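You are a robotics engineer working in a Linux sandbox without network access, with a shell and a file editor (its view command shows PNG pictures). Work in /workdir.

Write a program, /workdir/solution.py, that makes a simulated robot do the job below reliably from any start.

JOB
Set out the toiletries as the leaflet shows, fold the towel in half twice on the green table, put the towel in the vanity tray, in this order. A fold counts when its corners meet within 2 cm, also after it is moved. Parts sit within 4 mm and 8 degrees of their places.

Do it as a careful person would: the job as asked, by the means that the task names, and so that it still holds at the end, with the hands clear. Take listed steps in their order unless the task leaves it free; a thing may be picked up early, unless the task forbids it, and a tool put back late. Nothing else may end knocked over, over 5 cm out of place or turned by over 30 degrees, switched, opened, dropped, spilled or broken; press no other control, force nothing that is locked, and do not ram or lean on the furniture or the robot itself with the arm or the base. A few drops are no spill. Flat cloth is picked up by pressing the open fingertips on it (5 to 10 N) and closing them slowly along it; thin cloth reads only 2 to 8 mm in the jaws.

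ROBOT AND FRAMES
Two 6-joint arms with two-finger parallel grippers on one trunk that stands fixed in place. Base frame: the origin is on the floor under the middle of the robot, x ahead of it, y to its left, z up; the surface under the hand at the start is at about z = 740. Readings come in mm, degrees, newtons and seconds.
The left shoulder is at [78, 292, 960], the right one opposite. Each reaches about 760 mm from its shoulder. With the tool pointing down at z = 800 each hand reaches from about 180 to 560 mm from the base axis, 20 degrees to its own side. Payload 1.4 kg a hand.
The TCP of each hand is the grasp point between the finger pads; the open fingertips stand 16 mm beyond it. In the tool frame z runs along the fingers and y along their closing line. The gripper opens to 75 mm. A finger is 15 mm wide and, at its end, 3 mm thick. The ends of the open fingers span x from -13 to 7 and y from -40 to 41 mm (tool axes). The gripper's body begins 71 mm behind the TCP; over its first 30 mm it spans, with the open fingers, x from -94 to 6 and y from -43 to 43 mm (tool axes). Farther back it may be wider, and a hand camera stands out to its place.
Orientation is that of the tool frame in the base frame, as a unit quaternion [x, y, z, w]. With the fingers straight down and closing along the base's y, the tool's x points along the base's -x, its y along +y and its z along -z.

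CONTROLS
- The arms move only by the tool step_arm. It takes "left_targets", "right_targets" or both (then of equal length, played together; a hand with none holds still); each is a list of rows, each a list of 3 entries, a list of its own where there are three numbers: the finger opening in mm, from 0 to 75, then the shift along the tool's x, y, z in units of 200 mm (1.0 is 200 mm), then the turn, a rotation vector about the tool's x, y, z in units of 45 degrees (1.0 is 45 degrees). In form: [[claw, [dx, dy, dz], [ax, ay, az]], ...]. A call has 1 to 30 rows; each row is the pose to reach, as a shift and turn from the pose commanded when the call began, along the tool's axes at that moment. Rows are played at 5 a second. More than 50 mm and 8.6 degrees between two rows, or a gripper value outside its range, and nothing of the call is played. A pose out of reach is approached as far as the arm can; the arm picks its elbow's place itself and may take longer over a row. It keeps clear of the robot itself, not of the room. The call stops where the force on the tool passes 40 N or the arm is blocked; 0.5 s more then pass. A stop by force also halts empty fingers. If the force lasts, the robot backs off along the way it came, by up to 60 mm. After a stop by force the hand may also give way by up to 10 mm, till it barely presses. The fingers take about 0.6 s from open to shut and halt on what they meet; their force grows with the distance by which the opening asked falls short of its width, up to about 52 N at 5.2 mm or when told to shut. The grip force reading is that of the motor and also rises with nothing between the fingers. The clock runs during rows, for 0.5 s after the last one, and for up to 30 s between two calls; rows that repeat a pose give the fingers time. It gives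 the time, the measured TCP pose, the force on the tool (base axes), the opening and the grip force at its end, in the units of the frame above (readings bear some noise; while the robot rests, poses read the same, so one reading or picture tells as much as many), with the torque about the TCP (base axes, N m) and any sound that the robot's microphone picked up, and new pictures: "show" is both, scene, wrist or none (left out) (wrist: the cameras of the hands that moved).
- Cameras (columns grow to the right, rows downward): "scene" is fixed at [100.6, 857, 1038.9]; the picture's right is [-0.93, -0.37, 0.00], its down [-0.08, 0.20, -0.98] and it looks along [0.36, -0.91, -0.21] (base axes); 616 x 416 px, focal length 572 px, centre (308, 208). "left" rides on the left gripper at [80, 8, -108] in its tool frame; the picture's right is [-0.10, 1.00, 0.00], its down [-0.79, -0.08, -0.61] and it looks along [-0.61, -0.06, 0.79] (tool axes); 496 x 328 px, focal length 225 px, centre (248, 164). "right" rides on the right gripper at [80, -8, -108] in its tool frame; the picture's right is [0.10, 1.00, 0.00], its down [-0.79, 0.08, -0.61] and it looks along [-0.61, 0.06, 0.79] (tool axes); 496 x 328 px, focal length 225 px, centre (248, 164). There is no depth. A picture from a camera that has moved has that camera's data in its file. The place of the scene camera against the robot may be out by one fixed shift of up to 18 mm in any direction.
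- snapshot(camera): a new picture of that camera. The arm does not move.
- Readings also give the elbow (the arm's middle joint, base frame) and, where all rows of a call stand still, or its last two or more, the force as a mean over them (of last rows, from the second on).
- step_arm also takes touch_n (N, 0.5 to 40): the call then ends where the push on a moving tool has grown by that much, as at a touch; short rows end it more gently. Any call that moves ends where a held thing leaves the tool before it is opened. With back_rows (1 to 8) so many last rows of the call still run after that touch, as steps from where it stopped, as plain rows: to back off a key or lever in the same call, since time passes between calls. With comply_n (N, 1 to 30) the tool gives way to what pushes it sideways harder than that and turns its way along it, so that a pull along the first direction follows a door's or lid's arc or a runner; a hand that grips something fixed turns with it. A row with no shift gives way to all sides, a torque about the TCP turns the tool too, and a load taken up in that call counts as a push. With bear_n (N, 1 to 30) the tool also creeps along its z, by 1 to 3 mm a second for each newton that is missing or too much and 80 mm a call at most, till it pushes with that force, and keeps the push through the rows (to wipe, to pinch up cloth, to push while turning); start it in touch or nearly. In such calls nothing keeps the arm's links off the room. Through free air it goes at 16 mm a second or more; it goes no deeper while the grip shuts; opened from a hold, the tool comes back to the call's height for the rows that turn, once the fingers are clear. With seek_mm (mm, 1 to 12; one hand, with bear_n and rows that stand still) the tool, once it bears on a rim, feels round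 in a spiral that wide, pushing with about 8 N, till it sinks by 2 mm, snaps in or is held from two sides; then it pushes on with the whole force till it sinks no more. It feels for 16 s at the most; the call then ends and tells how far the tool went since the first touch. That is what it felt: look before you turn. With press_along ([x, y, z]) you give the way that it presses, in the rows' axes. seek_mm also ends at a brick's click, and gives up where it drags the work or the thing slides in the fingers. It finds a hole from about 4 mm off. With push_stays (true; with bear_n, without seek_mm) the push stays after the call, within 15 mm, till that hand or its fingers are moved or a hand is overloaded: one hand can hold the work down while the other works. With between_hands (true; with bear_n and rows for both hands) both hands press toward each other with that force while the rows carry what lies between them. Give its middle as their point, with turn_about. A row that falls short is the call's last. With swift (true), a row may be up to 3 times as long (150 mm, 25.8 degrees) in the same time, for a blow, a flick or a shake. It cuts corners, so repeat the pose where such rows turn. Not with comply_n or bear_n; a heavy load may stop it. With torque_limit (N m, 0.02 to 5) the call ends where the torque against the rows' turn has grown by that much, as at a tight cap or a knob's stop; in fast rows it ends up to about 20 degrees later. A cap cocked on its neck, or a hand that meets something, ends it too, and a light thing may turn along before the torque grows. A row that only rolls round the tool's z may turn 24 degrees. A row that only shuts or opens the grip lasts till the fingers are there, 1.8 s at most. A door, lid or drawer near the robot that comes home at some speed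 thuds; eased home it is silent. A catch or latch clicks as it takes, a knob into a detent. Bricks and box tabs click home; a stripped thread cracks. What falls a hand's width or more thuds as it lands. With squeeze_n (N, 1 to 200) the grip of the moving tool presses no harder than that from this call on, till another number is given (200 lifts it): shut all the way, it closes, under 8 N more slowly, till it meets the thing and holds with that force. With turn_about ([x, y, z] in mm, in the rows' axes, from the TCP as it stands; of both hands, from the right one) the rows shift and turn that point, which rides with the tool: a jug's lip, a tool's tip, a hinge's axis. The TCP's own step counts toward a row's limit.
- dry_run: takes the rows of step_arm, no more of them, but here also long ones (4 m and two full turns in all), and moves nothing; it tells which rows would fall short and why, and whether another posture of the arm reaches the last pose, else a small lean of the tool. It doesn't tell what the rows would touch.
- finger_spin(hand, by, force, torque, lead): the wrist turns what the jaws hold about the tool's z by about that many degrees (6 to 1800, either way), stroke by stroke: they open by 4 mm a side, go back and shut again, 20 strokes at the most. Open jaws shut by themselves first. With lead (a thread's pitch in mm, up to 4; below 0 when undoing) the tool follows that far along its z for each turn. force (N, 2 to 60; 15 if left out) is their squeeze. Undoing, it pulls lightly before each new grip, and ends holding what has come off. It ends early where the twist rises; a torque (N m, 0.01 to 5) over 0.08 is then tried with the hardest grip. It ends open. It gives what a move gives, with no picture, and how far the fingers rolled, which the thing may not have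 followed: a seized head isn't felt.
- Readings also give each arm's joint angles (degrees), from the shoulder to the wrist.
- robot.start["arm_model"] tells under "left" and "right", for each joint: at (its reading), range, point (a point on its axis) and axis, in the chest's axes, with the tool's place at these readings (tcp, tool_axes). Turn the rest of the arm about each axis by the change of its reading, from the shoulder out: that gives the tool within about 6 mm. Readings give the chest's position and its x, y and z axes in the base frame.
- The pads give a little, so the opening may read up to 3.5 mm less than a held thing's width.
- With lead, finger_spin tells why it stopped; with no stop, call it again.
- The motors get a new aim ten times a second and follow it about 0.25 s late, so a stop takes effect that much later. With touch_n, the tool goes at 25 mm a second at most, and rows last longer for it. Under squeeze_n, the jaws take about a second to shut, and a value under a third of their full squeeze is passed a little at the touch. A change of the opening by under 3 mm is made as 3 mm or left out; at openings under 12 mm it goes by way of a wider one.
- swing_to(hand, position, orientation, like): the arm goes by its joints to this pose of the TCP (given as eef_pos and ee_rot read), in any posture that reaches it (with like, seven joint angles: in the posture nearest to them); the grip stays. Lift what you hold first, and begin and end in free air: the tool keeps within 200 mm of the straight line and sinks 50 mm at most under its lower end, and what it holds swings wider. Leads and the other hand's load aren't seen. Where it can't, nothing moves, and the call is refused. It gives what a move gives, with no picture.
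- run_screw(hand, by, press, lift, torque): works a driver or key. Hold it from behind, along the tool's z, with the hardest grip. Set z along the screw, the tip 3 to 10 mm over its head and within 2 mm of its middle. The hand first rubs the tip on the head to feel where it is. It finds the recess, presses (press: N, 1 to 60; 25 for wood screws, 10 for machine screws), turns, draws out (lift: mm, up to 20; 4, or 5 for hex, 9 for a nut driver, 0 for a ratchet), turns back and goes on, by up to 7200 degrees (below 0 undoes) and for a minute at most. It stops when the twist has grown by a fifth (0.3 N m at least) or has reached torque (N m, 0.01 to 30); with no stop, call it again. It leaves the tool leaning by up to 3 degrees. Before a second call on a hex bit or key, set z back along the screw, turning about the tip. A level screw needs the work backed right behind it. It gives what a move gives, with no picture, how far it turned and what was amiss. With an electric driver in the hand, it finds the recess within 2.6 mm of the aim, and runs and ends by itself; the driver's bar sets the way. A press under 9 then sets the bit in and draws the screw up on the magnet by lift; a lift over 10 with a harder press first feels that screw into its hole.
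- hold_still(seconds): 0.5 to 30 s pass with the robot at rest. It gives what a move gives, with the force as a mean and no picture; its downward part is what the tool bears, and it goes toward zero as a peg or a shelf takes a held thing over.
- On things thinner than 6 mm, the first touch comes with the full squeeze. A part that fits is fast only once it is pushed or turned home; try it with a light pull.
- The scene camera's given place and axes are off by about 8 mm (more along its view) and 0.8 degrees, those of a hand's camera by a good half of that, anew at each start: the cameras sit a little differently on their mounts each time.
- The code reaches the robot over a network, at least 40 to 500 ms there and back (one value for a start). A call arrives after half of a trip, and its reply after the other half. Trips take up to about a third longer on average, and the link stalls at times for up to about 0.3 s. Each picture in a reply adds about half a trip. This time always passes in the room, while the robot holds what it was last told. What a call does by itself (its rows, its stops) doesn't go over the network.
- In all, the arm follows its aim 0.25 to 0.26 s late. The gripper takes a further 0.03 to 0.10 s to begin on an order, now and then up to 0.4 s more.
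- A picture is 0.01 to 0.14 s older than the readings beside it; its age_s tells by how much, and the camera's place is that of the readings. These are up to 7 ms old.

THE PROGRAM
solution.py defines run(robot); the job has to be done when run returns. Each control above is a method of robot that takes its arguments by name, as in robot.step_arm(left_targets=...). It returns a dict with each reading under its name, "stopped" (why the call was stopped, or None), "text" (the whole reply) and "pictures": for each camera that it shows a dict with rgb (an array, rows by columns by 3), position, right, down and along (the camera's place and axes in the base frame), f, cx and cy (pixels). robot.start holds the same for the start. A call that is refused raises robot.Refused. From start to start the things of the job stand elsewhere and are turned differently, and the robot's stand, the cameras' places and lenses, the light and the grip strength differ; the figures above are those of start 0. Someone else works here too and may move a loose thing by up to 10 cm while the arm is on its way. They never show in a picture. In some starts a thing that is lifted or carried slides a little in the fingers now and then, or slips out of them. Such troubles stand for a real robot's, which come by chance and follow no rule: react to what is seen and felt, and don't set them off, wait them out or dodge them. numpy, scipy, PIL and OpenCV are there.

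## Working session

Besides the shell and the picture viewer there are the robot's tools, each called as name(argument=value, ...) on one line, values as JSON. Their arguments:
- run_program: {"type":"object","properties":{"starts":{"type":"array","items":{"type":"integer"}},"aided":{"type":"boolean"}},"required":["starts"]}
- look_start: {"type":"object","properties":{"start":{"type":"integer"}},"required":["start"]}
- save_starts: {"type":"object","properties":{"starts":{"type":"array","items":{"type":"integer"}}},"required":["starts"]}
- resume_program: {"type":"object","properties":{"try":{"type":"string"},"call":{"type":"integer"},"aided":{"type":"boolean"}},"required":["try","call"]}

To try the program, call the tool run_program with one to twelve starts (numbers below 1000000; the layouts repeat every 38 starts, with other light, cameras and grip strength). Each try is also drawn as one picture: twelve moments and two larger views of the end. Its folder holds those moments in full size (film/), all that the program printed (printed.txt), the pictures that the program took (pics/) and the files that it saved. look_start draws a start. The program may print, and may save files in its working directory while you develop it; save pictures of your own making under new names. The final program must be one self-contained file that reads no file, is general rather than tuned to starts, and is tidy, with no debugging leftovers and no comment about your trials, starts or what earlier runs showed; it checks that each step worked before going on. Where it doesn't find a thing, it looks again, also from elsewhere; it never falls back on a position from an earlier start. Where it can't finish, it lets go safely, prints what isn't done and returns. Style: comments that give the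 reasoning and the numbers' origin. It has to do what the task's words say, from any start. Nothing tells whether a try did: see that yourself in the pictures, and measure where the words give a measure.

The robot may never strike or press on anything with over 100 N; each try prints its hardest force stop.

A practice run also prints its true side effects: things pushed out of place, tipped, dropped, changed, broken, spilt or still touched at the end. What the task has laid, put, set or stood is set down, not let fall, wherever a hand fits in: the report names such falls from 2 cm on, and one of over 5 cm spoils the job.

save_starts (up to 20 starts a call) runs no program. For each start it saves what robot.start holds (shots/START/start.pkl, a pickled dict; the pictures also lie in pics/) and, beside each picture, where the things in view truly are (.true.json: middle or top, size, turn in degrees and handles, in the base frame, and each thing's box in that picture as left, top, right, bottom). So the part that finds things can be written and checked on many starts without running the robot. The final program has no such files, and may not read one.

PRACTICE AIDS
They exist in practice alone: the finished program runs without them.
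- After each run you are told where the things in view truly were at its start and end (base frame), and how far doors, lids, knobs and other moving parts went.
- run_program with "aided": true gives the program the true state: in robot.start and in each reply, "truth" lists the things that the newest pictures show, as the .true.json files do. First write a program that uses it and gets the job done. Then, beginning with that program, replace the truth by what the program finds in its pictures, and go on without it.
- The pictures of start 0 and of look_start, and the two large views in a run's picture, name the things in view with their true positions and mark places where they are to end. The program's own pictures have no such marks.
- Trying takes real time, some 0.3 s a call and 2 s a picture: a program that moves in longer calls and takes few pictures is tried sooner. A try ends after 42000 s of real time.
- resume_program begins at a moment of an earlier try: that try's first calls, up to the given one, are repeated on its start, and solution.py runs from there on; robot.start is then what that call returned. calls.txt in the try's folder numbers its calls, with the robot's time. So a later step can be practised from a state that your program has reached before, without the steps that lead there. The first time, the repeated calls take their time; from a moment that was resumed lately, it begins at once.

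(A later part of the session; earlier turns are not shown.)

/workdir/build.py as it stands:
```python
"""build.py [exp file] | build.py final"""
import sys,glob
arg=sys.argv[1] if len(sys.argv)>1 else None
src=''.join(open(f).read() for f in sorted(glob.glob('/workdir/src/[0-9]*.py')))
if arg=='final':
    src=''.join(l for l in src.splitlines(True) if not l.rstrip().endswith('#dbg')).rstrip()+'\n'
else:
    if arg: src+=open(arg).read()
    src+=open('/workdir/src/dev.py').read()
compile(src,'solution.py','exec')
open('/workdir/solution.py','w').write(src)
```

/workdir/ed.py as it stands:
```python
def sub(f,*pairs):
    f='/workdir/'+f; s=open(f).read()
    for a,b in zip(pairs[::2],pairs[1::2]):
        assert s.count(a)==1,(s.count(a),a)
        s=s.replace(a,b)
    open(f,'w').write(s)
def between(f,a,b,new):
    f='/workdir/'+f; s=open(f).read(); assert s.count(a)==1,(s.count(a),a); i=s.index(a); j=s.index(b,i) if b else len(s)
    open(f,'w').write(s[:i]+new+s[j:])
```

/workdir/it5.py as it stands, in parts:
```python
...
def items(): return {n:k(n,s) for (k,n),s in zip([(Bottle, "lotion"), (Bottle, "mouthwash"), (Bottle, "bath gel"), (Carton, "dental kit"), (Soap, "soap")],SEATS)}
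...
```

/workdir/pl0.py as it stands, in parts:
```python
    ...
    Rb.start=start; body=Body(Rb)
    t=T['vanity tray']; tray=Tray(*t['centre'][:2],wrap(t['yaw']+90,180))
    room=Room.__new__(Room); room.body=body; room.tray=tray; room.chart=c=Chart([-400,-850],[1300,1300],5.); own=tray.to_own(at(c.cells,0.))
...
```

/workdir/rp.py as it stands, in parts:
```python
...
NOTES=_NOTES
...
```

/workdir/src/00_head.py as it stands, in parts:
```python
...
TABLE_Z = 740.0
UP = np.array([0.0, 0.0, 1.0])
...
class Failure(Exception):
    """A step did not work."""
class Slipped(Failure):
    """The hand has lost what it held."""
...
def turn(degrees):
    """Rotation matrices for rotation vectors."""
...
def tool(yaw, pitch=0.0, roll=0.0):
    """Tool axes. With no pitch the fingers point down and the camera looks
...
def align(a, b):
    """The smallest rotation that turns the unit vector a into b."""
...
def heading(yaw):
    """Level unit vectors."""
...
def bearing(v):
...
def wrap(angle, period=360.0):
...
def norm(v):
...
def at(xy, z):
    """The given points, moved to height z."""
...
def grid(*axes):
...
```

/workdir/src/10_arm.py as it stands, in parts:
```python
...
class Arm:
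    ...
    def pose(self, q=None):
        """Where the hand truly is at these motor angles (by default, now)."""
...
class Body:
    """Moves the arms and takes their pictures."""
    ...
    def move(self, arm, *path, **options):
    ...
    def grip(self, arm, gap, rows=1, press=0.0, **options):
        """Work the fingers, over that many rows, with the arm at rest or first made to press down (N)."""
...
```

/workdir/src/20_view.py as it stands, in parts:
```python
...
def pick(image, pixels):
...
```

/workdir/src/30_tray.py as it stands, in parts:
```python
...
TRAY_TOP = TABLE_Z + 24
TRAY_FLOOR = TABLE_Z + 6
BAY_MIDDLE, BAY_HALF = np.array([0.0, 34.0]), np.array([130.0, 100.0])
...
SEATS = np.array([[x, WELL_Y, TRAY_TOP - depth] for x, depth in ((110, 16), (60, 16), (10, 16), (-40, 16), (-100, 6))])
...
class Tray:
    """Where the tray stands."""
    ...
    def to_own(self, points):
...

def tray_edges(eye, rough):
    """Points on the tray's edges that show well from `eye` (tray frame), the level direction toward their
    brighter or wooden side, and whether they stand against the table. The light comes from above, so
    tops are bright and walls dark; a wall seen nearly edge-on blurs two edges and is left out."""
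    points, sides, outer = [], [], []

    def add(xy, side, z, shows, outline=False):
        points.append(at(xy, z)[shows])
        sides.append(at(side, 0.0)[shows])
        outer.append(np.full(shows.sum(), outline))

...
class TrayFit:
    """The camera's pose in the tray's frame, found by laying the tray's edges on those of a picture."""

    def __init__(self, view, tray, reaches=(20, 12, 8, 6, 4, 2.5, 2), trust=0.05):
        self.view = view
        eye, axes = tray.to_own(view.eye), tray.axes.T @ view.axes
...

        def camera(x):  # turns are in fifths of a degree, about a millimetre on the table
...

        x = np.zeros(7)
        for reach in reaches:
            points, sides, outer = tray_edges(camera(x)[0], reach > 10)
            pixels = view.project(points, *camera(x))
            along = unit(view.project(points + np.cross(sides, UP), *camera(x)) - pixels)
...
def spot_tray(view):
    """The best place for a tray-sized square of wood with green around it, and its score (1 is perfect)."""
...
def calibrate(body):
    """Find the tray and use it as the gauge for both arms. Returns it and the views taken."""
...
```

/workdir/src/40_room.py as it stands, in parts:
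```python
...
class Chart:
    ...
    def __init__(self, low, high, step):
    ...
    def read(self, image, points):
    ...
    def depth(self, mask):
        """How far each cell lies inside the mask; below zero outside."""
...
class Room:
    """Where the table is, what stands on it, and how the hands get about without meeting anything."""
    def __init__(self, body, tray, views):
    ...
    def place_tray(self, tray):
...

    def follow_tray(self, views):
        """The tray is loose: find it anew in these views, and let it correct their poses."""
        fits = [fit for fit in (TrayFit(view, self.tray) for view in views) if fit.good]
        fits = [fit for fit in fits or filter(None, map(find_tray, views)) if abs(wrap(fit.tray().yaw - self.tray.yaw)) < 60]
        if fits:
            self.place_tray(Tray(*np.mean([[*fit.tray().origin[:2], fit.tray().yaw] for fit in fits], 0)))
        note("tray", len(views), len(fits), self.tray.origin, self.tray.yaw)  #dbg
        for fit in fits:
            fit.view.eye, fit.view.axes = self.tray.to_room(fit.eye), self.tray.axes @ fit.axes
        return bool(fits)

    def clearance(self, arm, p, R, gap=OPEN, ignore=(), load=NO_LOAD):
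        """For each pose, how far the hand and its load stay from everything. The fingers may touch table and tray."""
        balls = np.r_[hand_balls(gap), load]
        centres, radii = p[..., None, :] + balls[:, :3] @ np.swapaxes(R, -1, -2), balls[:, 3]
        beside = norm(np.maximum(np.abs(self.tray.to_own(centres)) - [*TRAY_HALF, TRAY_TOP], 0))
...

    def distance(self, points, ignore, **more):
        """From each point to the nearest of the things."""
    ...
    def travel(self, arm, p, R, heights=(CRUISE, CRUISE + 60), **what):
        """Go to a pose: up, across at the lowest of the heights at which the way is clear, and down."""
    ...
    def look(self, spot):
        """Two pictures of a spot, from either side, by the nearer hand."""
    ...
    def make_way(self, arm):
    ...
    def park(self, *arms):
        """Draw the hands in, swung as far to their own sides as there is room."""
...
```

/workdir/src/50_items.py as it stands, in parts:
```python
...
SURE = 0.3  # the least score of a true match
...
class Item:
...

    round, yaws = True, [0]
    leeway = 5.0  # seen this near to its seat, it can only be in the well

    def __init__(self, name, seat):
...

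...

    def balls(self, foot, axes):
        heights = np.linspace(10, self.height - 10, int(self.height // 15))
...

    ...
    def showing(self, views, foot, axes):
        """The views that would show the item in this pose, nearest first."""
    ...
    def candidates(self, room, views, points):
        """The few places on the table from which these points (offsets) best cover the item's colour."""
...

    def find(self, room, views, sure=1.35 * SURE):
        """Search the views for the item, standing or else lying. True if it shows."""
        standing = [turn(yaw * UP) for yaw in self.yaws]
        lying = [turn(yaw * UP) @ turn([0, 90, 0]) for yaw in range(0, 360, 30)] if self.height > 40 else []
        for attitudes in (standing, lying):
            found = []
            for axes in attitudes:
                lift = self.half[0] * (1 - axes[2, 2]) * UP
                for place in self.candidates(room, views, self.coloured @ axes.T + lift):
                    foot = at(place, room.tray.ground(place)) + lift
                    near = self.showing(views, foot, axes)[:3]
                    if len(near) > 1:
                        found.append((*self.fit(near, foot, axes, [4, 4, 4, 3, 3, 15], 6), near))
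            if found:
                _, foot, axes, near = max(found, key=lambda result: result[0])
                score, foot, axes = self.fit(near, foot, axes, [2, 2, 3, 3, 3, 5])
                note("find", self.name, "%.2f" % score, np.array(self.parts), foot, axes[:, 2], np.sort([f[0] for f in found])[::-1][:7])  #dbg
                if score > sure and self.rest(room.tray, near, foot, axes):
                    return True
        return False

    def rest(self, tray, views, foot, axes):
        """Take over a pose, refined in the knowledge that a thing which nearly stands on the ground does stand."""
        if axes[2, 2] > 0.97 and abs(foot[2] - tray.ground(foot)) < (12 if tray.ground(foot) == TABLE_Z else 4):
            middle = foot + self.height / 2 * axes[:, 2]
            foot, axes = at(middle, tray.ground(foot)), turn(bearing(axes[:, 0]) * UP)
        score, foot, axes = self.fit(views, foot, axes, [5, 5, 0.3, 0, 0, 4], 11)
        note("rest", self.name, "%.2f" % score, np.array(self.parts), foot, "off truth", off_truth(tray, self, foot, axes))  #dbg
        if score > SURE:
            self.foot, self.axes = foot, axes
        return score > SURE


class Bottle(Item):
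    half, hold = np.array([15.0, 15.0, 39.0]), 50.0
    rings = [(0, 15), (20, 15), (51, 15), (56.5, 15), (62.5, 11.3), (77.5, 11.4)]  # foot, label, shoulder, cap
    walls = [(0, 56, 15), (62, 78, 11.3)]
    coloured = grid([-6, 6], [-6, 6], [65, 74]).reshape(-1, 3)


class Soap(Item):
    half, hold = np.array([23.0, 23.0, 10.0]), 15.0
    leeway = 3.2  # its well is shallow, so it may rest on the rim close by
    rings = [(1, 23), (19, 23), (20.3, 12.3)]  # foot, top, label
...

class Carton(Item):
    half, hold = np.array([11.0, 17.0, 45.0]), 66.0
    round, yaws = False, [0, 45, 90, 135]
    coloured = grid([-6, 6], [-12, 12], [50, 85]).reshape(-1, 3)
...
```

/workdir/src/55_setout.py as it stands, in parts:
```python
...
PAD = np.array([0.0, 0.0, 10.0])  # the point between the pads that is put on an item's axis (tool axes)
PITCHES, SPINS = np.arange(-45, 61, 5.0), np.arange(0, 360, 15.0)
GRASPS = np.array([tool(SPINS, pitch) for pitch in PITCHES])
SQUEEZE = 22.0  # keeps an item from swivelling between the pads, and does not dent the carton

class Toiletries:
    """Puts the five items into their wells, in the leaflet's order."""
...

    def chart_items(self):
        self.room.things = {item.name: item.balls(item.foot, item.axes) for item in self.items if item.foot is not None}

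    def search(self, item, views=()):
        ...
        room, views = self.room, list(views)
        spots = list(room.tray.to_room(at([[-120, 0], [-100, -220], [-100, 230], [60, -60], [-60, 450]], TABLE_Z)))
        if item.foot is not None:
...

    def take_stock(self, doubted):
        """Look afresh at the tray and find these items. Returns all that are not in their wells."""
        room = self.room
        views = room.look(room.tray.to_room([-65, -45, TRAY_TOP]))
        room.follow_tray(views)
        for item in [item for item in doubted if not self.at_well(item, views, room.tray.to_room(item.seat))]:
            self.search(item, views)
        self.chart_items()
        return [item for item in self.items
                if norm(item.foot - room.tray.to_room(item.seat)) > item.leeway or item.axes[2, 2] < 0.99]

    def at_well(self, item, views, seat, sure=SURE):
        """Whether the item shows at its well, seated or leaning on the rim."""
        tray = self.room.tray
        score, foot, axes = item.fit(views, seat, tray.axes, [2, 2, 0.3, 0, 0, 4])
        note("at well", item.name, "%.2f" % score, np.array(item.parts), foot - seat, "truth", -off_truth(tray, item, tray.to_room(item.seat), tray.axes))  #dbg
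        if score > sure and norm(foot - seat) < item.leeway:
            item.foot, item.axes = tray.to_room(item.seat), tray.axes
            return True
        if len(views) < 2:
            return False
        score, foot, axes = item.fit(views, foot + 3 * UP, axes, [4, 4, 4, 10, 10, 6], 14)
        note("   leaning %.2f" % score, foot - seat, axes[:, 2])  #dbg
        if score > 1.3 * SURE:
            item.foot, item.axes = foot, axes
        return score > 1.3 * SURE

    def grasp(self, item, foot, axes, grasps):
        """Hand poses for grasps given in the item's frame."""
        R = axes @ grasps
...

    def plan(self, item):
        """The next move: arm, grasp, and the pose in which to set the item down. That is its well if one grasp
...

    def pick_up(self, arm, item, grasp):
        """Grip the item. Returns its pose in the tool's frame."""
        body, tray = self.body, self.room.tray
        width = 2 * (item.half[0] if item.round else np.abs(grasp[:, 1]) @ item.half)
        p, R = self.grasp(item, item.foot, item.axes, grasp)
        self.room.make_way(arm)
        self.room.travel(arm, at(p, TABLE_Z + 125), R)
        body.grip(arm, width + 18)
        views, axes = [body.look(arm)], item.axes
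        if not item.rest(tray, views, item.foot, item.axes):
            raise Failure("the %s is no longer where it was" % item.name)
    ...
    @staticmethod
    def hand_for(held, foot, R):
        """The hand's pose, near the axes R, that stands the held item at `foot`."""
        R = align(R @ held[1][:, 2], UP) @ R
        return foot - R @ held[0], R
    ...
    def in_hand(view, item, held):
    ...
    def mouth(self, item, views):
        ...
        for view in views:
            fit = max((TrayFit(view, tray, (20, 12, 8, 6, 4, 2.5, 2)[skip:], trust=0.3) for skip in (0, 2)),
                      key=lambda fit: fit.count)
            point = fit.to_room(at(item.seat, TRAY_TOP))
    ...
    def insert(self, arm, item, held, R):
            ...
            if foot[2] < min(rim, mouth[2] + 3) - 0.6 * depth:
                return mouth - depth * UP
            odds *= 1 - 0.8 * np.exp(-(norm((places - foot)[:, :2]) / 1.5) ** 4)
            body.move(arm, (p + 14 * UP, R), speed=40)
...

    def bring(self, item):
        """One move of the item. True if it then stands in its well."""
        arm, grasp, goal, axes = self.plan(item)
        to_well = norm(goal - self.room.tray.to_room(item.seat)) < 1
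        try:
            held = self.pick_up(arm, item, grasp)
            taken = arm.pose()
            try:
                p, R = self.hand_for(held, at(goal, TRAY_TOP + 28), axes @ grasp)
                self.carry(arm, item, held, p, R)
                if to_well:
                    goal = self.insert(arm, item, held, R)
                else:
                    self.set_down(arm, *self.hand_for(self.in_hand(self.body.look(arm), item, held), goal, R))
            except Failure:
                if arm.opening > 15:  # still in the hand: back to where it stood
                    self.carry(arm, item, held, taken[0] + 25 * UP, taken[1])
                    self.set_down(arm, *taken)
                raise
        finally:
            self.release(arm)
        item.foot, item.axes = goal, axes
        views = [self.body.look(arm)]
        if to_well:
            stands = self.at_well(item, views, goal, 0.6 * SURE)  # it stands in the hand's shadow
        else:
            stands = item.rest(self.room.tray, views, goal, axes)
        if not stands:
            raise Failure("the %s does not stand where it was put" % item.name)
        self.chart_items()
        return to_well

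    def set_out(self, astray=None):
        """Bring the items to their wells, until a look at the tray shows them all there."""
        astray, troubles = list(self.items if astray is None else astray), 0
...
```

View /workdir/v/a.png

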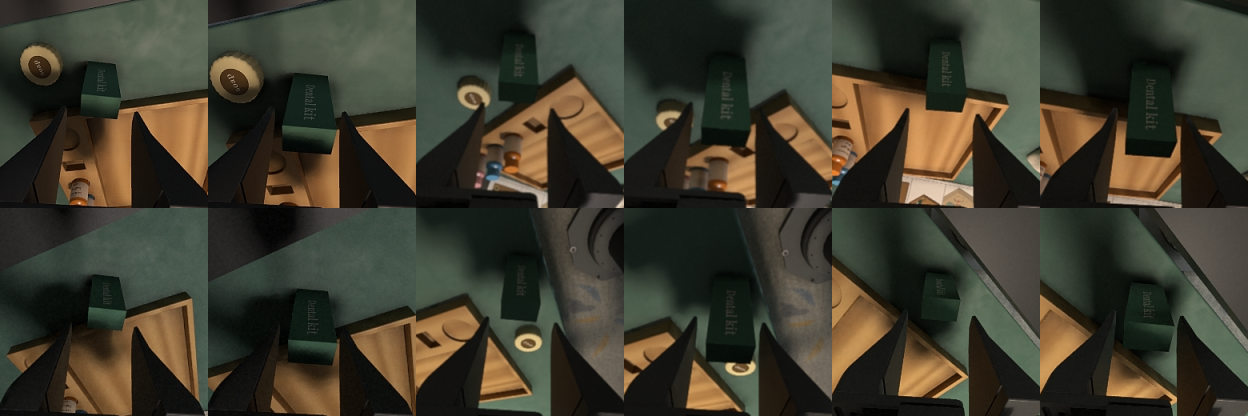

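```bash
cd /workdir && python3 - <<'E'
from ed import *
# tray fit without the filled wells
sub('src/30_tray.py',
'''    def __init__(self, view, tray, reaches=(20, 12, 8, 6, 4, 2.5, 2), trust=0.05):
        self.view = view''','''    def __init__(self, view, tray, near=False, trust=0.05):
        self.view = view''',
'''        for reach in reaches:
            points, sides, outer = tray_edges(camera(x)[0], reach > 10)
''','''        for reach in (20, 12, 8, 6, 4, 2.5, 2)[2 * near:]:  # pixels within which an edge is sought
            points, sides, outer = tray_edges(camera(x)[0], reach > 10, tray.filled)
''',
'''def tray_edges(eye, rough):''','''def tray_edges(eye, rough, filled):''',
'''tops are bright and walls dark; a wall seen nearly edge-on blurs two edges and is left out."""''',
'''tops are bright and walls dark. Left out are walls seen nearly edge-on, which blur two edges, and
    whatever lies in the shade of a filled well."""''',
'''        points.append(at(xy, z)[shows])
''','''        for seat in filled:
            shows = shows & (norm(xy - seat[:2]) > 30)
        points.append(at(xy, z)[shows])
''',
'''turn(yaw * UP)

    def to_room''','''turn(yaw * UP)
        self.filled = []  # seats that are taken

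    def to_room''')
between('src/40_room.py','    def follow_tray','    def clearance','''    def follow_tray(self, views):
        """The tray is loose. Take over a new place for it if a picture fits that clearly better."""
        tray, fits = self.tray, []
        for view in views:
            _, x, y, yaw = spot_tray(view)
            guess = Tray(x, y, tray.yaw + wrap(yaw - tray.yaw, 90))
            guess.filled = tray.filled
            fits += [TrayFit(view, tray, True, 0.3), TrayFit(view, guess, False, 0.3)]
        shifts = [norm(fit.tray().to_room(SEATS) - tray.to_room(SEATS)).max() for fit in fits]
        shift, fit = max(zip(shifts, fits), key=lambda pair: pair[1].count * (1.4 if pair[0] < 6 else 1))
        note("tray", [fit.count for fit in fits], np.array(shifts))  #dbg
        if shift >= 6 and fit.count > 60:
            self.place_tray(fit.tray())

''')
between('src/50_items.py','    def find(self','class Bottle','''    def find(self, room, views, sure=1.35 * SURE):
        """Search the views for the item, standing or else lying. True if it shows."""
        standing = [turn(yaw * UP) for yaw in self.yaws]
        lying = [turn(yaw * UP) @ turn(fall) for yaw in range(0, 360, 30) for fall in self.falls]
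        for attitudes in (standing, lying):
            found = []
            for axes in attitudes:
                lift = np.abs(axes[2, :2]) @ self.half[:2] * UP
                for place in self.candidates(room, views, self.coloured @ axes.T + lift):
                    foot = at(place, room.tray.ground(place)) + lift
                    near = self.showing(views, foot, axes)[:3]
                    if len(near) > 1:
                        found.append((*self.fit(near, foot, axes, [4, 4, 4, 3, 3, 15], 6), near))
            found = [result for result in found if result[1][2] > TABLE_Z - 10]
            if found:
                _, foot, axes, near = max(found, key=lambda result: result[0])
                score, foot, axes = self.fit(near, foot, axes, [2, 2, 3, 3, 3, 5])
                note("find", self.name, "%.2f" % score, np.array(self.parts), foot, axes[:, 2], np.sort([f[0] for f in found])[::-1][:7])  #dbg
                if score > sure and self.rest(room.tray, near, foot, axes):
                    return True
        return False

    def rest(self, tray, views, foot, axes):
        """Take over a pose, refined in the knowledge that a thing which nearly rests flat on the ground does so."""
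        middle, up = foot + self.half[2] * axes[:, 2], np.abs(axes[2]).argmax()
        ground = tray.ground(middle)
        if abs(axes[2, up]) > 0.97 and abs(middle[2] - self.half[up] - ground) < (12 if ground <= TRAY_FLOOR else 7):
            axes = align(axes[:, up] * np.sign(axes[2, up]), UP) @ axes
            foot = at(middle, ground + self.half[up]) - self.half[2] * axes[:, 2]
        score, foot, axes = self.fit(views, foot, axes, [5, 5, 0.3, 0, 0, 4], 11)
        note("rest", self.name, "%.2f" % score, np.array(self.parts), foot, "off truth", off_truth(tray, self, foot, axes))  #dbg
        if score > SURE:
            self.foot, self.axes = foot, axes
        return score > SURE


''')
sub('src/50_items.py','''    round, yaws = True, [0]
    leeway = 5.0  # seen this near to its seat, it can only be in the well
''','''    round, yaws, falls = True, [0], []  # the turns in which it is sought, standing and fallen over
    leeway = 9.0  # seen upright this near to its seat, it can only be in the well
''','''np.array([15.0, 15.0, 39.0]), 50.0
''','''np.array([15.0, 15.0, 39.0]), 50.0
    falls = [[0, 90, 0]]
''','''    leeway = 3.2 ''','''    leeway = 3.5 ''','''    round, yaws = False, [0, 45, 90, 135]''','''    round, yaws, falls = False, [0, 45, 90, 135], [[0, 90, 0], [90, 0, 0]]''')

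f='src/55_setout.py'
sub(f,'np.arange(-45, 61, 5.0)','np.arange(-120, 121, 5.0)',
'''for item in self.items if item.foot is not None}
''','''for item in found}
        self.room.tray.filled = [item.seat for item in found if self.off_seat(item) < 20]

    def off_seat(self, item):
        """How far the item's foot or top is from where it belongs."""
        miss = item.foot - self.room.tray.to_room(item.seat)
        return max(norm(miss), norm(miss + item.height * (item.axes[:, 2] - UP)))
''','''    def chart_items(self):
''','''    def chart_items(self):
        found = [item for item in self.items if item.foot is not None]
''',
'[[-120, 0], [-100, -220], [-100, 230], [60, -60], [-60, 450]]','SEARCH_SPOTS',
'''SQUEEZE = 22.0''','''SEARCH_SPOTS = [[-190, 10], [-190, 260], [-150, -220], [-20, 280], [50, -60], [-120, 480]]  # all round the tray, in its frame
SQUEEZE = 22.0''',
'''            fit = max((TrayFit(view, tray, (20, 12, 8, 6, 4, 2.5, 2)[skip:], trust=0.3) for skip in (0, 2)),
                      key=lambda fit: fit.count)''','''            fit = max((TrayFit(view, tray, near, 0.3) for near in (True, False)), key=lambda fit: fit.count)''')
between(f,'    def take_stock','    def grasp','''    def take_stock(self, doubted):
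        """Look afresh at the tray and find these items. Returns all that are not in their wells."""
        room = self.room
        views = room.look(room.tray.to_room([-65, -45, TRAY_TOP]))
        room.follow_tray(views)
        for item in [item for item in doubted if not self.in_well(item, views)]:
            score, foot, axes = item.fit(views, room.tray.to_room(item.seat + 3 * UP), room.tray.axes, [5, 5, 4, 10, 10, 6], 14)
            note("   leaning %.2f" % score, foot - room.tray.to_room(item.seat), axes[:, 2])  #dbg
            if score > 1.35 * SURE:  # it leans on the rim
                item.foot, item.axes = foot, axes
            else:
                self.search(item, views)
        self.chart_items()
        return [item for item in self.items if self.off_seat(item) > 0.1]

    def in_well(self, item, views, sure=SURE):
        """Whether the item shows upright in its well."""
        tray = self.room.tray
        seat = tray.to_room(item.seat)
        score, foot, axes = item.fit(views, seat, tray.axes, [2, 2, 0.3, 0, 0, 4])
        if score > sure and norm(foot - seat) > item.leeway:  # the picture's own well may be the better mark
            foot = foot + at(seat, TRAY_TOP) - self.mouth(item, views)
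        note("at well", item.name, "%.2f" % score, np.array(item.parts), foot - seat, "truth", -off_truth(tray, item, tray.to_room(item.seat), tray.axes))  #dbg
        if score < sure or norm(foot - seat) > item.leeway:
            return False
        item.foot, item.axes = seat, tray.axes
        return True

''')
between(f,'    def plan(self','    def pick_up','''    def stages(self, item):
        """Poses in which to set the item down for a new grip: first upright, then as it lies but turned."""
        room, chart = self.room, self.room.chart
        bay = room.tray.to_room(at(grid([-80, -15, 50], [-15, 75]).reshape(-1, 2), TRAY_FLOOR))
        near = at([arm.base + reach * heading(yaw) for arm in self.body.arms for reach in (300, 380, 460)
                   for yaw in range(-45, 46, 15)], TABLE_Z)
        free = np.minimum(room.bare, chart.depth(room.green > 0.6 * room.seen))  # and not on the towel
        free = np.minimum(chart.read(free, near), room.distance(near + 15 * UP, [item.name]))
        near = sorted(near[free > 45], key=lambda place: norm(place - item.foot))[:9:2]
        yield [(place, room.tray.axes) for place in [*bay, *near]]
        if item.axes[2, 2] < 0.3:
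            lift = np.abs(item.axes[2]) @ item.half * UP
            yield [(place + lift - item.half[2] * axes[:, 2], axes)
                   for place in [bay[0], *near] for axes in turn(np.outer(SPINS[::3], UP)) @ item.axes]

    def plan(self, item):
        """The next move: arm, grasp, and the pose in which to set the item down. That is its well if one grasp
        suits both ends, or else a stage from which the way on is cheapest."""
        tray = self.room.tray

        def tables(foot, axes):
            return np.array([self.costs(arm, item, foot, axes) for arm in self.body.arms])

        def stop(foot, axes, costs, onward):
            """What it costs from here on, over [arm, pitch, spin] and the item's turn on arrival in steps of the spins."""
            return np.stack([np.roll(costs, -step, 2) for step in range(len(SPINS))], -1) + onward, foot, axes

        def stage(foot, axes, ways_on):
            costs = tables(foot, axes)
            onward = [(np.roll(costs, -step, 2) + ways_on).min() for step in range(len(SPINS))]
            return stop(foot, axes, costs, onward + np.where(item.round | (SPINS % 90 == 0), 30, np.inf))

        seat, here = tray.to_room(item.seat), tables(item.foot, item.axes)
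        stops = [stop(seat, tray.axes, tables(seat, tray.axes), np.where(item.round | (SPINS % 180 == 0), 0, np.inf))]
        for poses in self.stages(item):
            ways_on = np.min([costs.min(-1) for costs, _, _ in stops], 0)
            if (here + ways_on).min() > 75:
                stops += [stage(*pose, ways_on) for pose in poses]
        costs, goal, axes = min(stops, key=lambda stop: (here[..., None] + stop[0]).min())
        costs = here[..., None] + costs
        if not np.isfinite(costs.min()):
            raise Failure("the %s cannot be brought to its well" % item.name)
        arm, pitch, spin, step = np.unravel_index(costs.argmin(), costs.shape)
        note("plan", item.name, self.body.arms[arm].name, "pitch", PITCHES[pitch], "yaws", wrap(SPINS[spin] + bearing(item.axes[:, 0])), wrap(SPINS[spin] + SPINS[step]), "cost", costs.min(), "direct" if goal is seat else tray.to_own(goal), "" if axes[2, 2] > 0.5 else axes[:, 2])  #dbg
        return self.body.arms[arm], GRASPS[pitch, spin], goal, axes @ turn(SPINS[step] * UP)

''')
sub(f,'''    def pick_up(self, arm, item, grasp):
        """Grip the item. Returns its pose in the tool's frame."""
        body, tray = self.body, self.room.tray
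        width = 2 * (item.half[0] if item.round else np.abs(grasp[:, 1]) @ item.half)
        p, R = self.grasp(item, item.foot, item.axes, grasp)
        self.room.make_way(arm)
        self.room.travel(arm, at(p, TABLE_Z + 125), R)
        body.grip(arm, width + 18)
        views, axes = [body.look(arm)], item.axes
''','''    def hover(self, arm, item, grasp):
        """Bring the open hand over the item. Returns its picture from there."""
        p, R = self.grasp(item, item.foot, item.axes, grasp)
        self.room.make_way(arm)
        self.room.travel(arm, at(p, TABLE_Z + 125), R)
        self.body.grip(arm, item.width(grasp) + 18)
        return self.body.look(arm)

    def pick_up(self, arm, item, grasp, views):
        """Grip the item. Returns its pose in the tool's frame."""
        body, tray, axes, width = self.body, self.room.tray, item.axes, item.width(grasp)
''',
'''    def hand_for(held, foot, R):
        """The hand's pose, near the axes R, that stands the held item at `foot`."""
        R = align(R @ held[1][:, 2], UP) @ R''','''    def hand_for(held, foot, R, axis=UP):
        """The hand's pose, near the axes R, that brings the held item's foot there and its axis this way."""
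        R = align(R @ held[1][:, 2], axis) @ R''')
between(f,'    def bring(self','    def set_out','''    def bring(self, item):
        """One move of the item. True if it then stands in its well."""
        arm, grasp, goal, axes = self.plan(item)
        to_well = norm(goal - self.room.tray.to_room(item.seat)) < 1
        views = [self.hover(arm, item, grasp)]
        if self.off_seat(item) < 25 and self.in_well(item, views):  # the look from afar has erred
            return True
        try:
            held = self.pick_up(arm, item, grasp, views)
            taken = arm.pose()
            try:
                p, R = self.hand_for(held, at(goal, TRAY_TOP + 28), axes @ grasp, axes[:, 2])
                self.carry(arm, item, held, p, R)
                if to_well:
                    self.insert(arm, item, held, R)
                else:
                    self.set_down(arm, *self.hand_for(self.in_hand(self.body.look(arm), item, held), goal, R, axes[:, 2]))
            except Failure:
                if arm.opening > 15:  # still in the hand: back to where it stood
                    self.carry(arm, item, held, taken[0] + 25 * UP, taken[1])
                    self.set_down(arm, *taken)
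                else:
                    item.foot = at(arm.pose()[0], TABLE_Z)
                raise
        finally:
            self.release(arm)
        item.foot, item.axes = goal, axes
        views = [self.body.look(arm)]  # the hand's shadow dulls the item now
        if not (self.in_well(item, views, 0.6 * SURE) if to_well else item.rest(self.room.tray, views, goal, axes)):
            raise Failure("the %s is not where it was put" % item.name)
        self.chart_items()
        return to_well

''')
sub(f,'''                return mouth - depth * UP
''','''                return
''')
sub('src/50_items.py','''    def balls(self''','''    def width(self, grasp):
        return 2 * (self.half[0] if self.round else np.abs(grasp[:, 1]) @ self.half)

    def balls(self''')
E
python3 - <<'E'
import re
s=open('/workdir/pl0.py').read()
s=s.replace("""t=T['vanity tray']; tray=Tray(*t['centre'][:2],wrap(t['yaw']+90,180))""","""t=T['vanity tray_top']; y=wrap(t['yaw']+90,180); tray=Tray(*(np.array(t['top'])-turn(y*UP)@[0,34,0])[:2],y)""")
s=s.replace("    X=Toil","    room.table=c.depth((own[...,0]>-245)&(own[...,1]>-345)&(room.stand<0)); room.place_tray(tray); room.seen=1+0*own[...,0]; room.green=(room.bare>0)*(own[...,1]<300)*1.\n    X=Toil")
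open('/workdir/pl0.py','w').write(s)
s=s[:s.index('    out=[]')]+'''    rng=np.random.default_rng(S)
    for n in range(4):
        it=X.items[n]; out=[];t0=time.time()
        while True:
            X.chart_items()
            a=rng.random()**2; m=it.foot*(1-a)+a*tray.to_room(it.seat)+rng.normal(0,35,3); o=tray.to_own(m)
            if room.distance(at(m,755.),[it.name])<42: continue
            if c.read(room.bare,m)>38 or (np.abs(o[:2]-BAY_MIDDLE)<BAY_HALF-42).all(): break
        yaw=rng.uniform(-180,180); it.axes=turn(yaw*UP)@turn([0,90,0]); it.foot=at(m,tray.ground(m)+it.half[0])-it.half[2]*it.axes[:,2]
        for k in range(4):
            X.chart_items()
            try: arm,g,goal,axes=X.plan(it)
            except Failure as e: out.append('FAIL'); break
            w=NOTES[-1].split(); i=w.index('pitch'); out.append('%s%d(%d)'%(w[i-1][0],float(w[i+1]),float(w[i+6]))+('' if 'direct' in w else '>' if axes[2,2]>.5 else '_'))
            it.foot,it.axes=goal,axes
            if 'direct' in w: break
        it.foot,it.axes=tray.to_room(it.seat),tray.axes
        print(S,tray.origin[:2],it.name,m[:2].round(),round(yaw),' '.join(out),'%.0fs'%(time.time()-t0),flush=True)
'''
open('/workdir/pl2.py','w').write(s)
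E
(python3 pl2.py 14 21 2 1 34 > /tmp/a.txt 2>&1 &  python3 pl2.py 0 8 12 4 19 > /tmp/b.txt 2>&1; wait); cat /tmp/a.txt /tmp/b.txt
```

```text
14 [ 520. -225.] lotion [423.  75.] 53 l60(91)> r30(20) 2s
14 [ 520. -225.] mouthwash [ 359. -429.] -169 r-45(95)> r20(14) 2s
14 [ 520. -225.] bath gel [ 333. -250.] 161 r-90(107)_ r-40(77)> r10(6) 3s
14 [ 520. -225.] dental kit [ 332. -226.] -121 r-45(83)> r0(9) 2s
21 [ 570. -175.] lotion [ 384. -176.] -175 r-70(114)_ r60(55) 1s
21 [ 570. -175.] mouthwash [413. 137.] -35 l90(135)_ l60(91)> r30(20) 3s
21 [ 570. -175.] bath gel [ 535. -178.] 52 r105(130)_ r60(74) 2s
21 [ 570. -175.] dental kit [ 485. -381.] -145 r-50(98)> r15(15) 2s
2 [ 420. -175.] lotion [ 324. -394.] 36 r80(86)_ r60(36) 2s
2 [ 420. -175.] mouthwash [391. -99.] 4 r90(64)_ r60(30) 2s
2 [ 420. -175.] bath gel [397.  81.] 52 l55(59) 0s
2 [ 420. -175.] dental kit [ 227. -209.] 8 r75(133)_ r60(70) 3s
1 [ 620. -125.] lotion [425.  36.] 90 l-50(121)> r55(36) 2s
1 [ 620. -125.] mouthwash [ 662. -146.] 100 FAIL 1s
1 [ 620. -125.] bath gel [ 486. -314.] 136 r-40(96)> r35(21) 2s
1 [ 620. -125.] dental kit [ 429. -163.] 79 r90(105)_ r60(59) 2s
34 [562.04 243.96] lotion [509.  32.] -3 l115(95)_ l55(38) 1s
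34 [562.04 243.96] mouthwash [523. 222.] 51 l95(120)_ l55(64) 1s
34 [562.04 243.96] bath gel [396. 127.] -108 l-110(135)_ l55(49) 1s
34 [562.04 243.96] dental kit [488.  53.] 15 l110(112)_ l60(51) 2s
0 [ 520. -125.] lotion [555. -43.] 16 r120(132)_ r60(70) 2s
0 [ 520. -125.] mouthwash [424. 128.] 15 l90(136)_ l60(87)> r20(15) 4s
0 [ 520. -125.] bath gel [ 317. -207.] 41 r90(111)_ r60(70) 2s
0 [ 520. -125.] dental kit [ 453. -354.] 5 r115(120)_ l60(74)> r0(1) 3s
8 [470. -75.] lotion [406. 186.] -113 r-50(94) 2s
8 [470. -75.] mouthwash [ 439. -331.] -61 r120(139)_ r60(70) 2s
8 [470. -75.] bath gel [387. -82.] 176 r-45(72) 0s
8 [470. -75.] dental kit [295. 135.] -68 l90(76)_ l60(39) 2s
12 [ 470. -275.] lotion [345.  30.] -54 r55(49) 0s
12 [ 470. -275.] mouthwash [467. -48.] 129 r55(49) 0s
12 [ 470. -275.] bath gel [ 289. -386.] -136 r-45(83)> r0(0) 2s
12 [ 470. -275.] dental kit [ 379. -467.] 80 r-50(102)> r0(10) 2s
4 [ 570. -225.] lotion [ 646. -236.] 39 r120(195)_ r60(79) 2s
4 [ 570. -225.] mouthwash [ 377. -218.] 30 r100(144)_ r60(65) 1s
4 [ 570. -225.] bath gel [ 370. -200.] 138 r-45(92) 1s
4 [ 570. -225.] dental kit [470. -36.] 13 r105(132)_ l60(90)> r10(9) 3s
19 [597.04 208.96] lotion [300. 216.] -33 l90(134)_ l55(81) 3s
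19 [597.04 208.96] mouthwash [586. 169.] -21 l115(115)_ l55(49) 2s
19 [597.04 208.96] bath gel [520. 206.] 94 l90(100)_ l55(38) 2s
19 [597.04 208.96] dental kit [464.  69.] 164 l-60(109)> l45(30) 2s
```

```bash
cd /workdir && cat > exp/e11.py <<'E'
def run(robot):
    import os
    S = int(os.getcwd().split('start')[-1]) if 'start' in os.getcwd() else 0
    body = Body(robot); keep(body=body)
    tray, views = calibrate(body)
    room = Room(body, tray, views); keep(tray=tray, room=room)
    X = Toiletries(room, views)
    todo = [X.items[S % 4].name]; pick = X.pick_up
    def clumsy(arm, item, grasp, views):
        held = pick(arm, item, grasp, views)
        if item.name in todo:
            todo.remove(item.name); p, R = arm.pose()
            body.move(arm, (p + 22 * UP, R), (p + 22 * UP, R @ turn([0, -28 if R[2, 2] < -0.9 else 28, 0])))
            try: body.grip(arm, 70)
            except Failure: pass
            arm.opening = 0; raise Slipped('dropped on purpose')
        return held
    X.pick_up = clumsy
    X.set_out()
    room.park(*body.arms)
E
python3 - <<'E'
import sys; sys.path.insert(0,'/workdir')
from rp import *
print(tool(0,10)@turn([0,-28,0])[:,2], tool(0,38)[:,2])
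E
python3 build.py exp/e11.py
```

```text
[ 0.62  0.   -0.79] [ 0.62  0.   -0.79]
```

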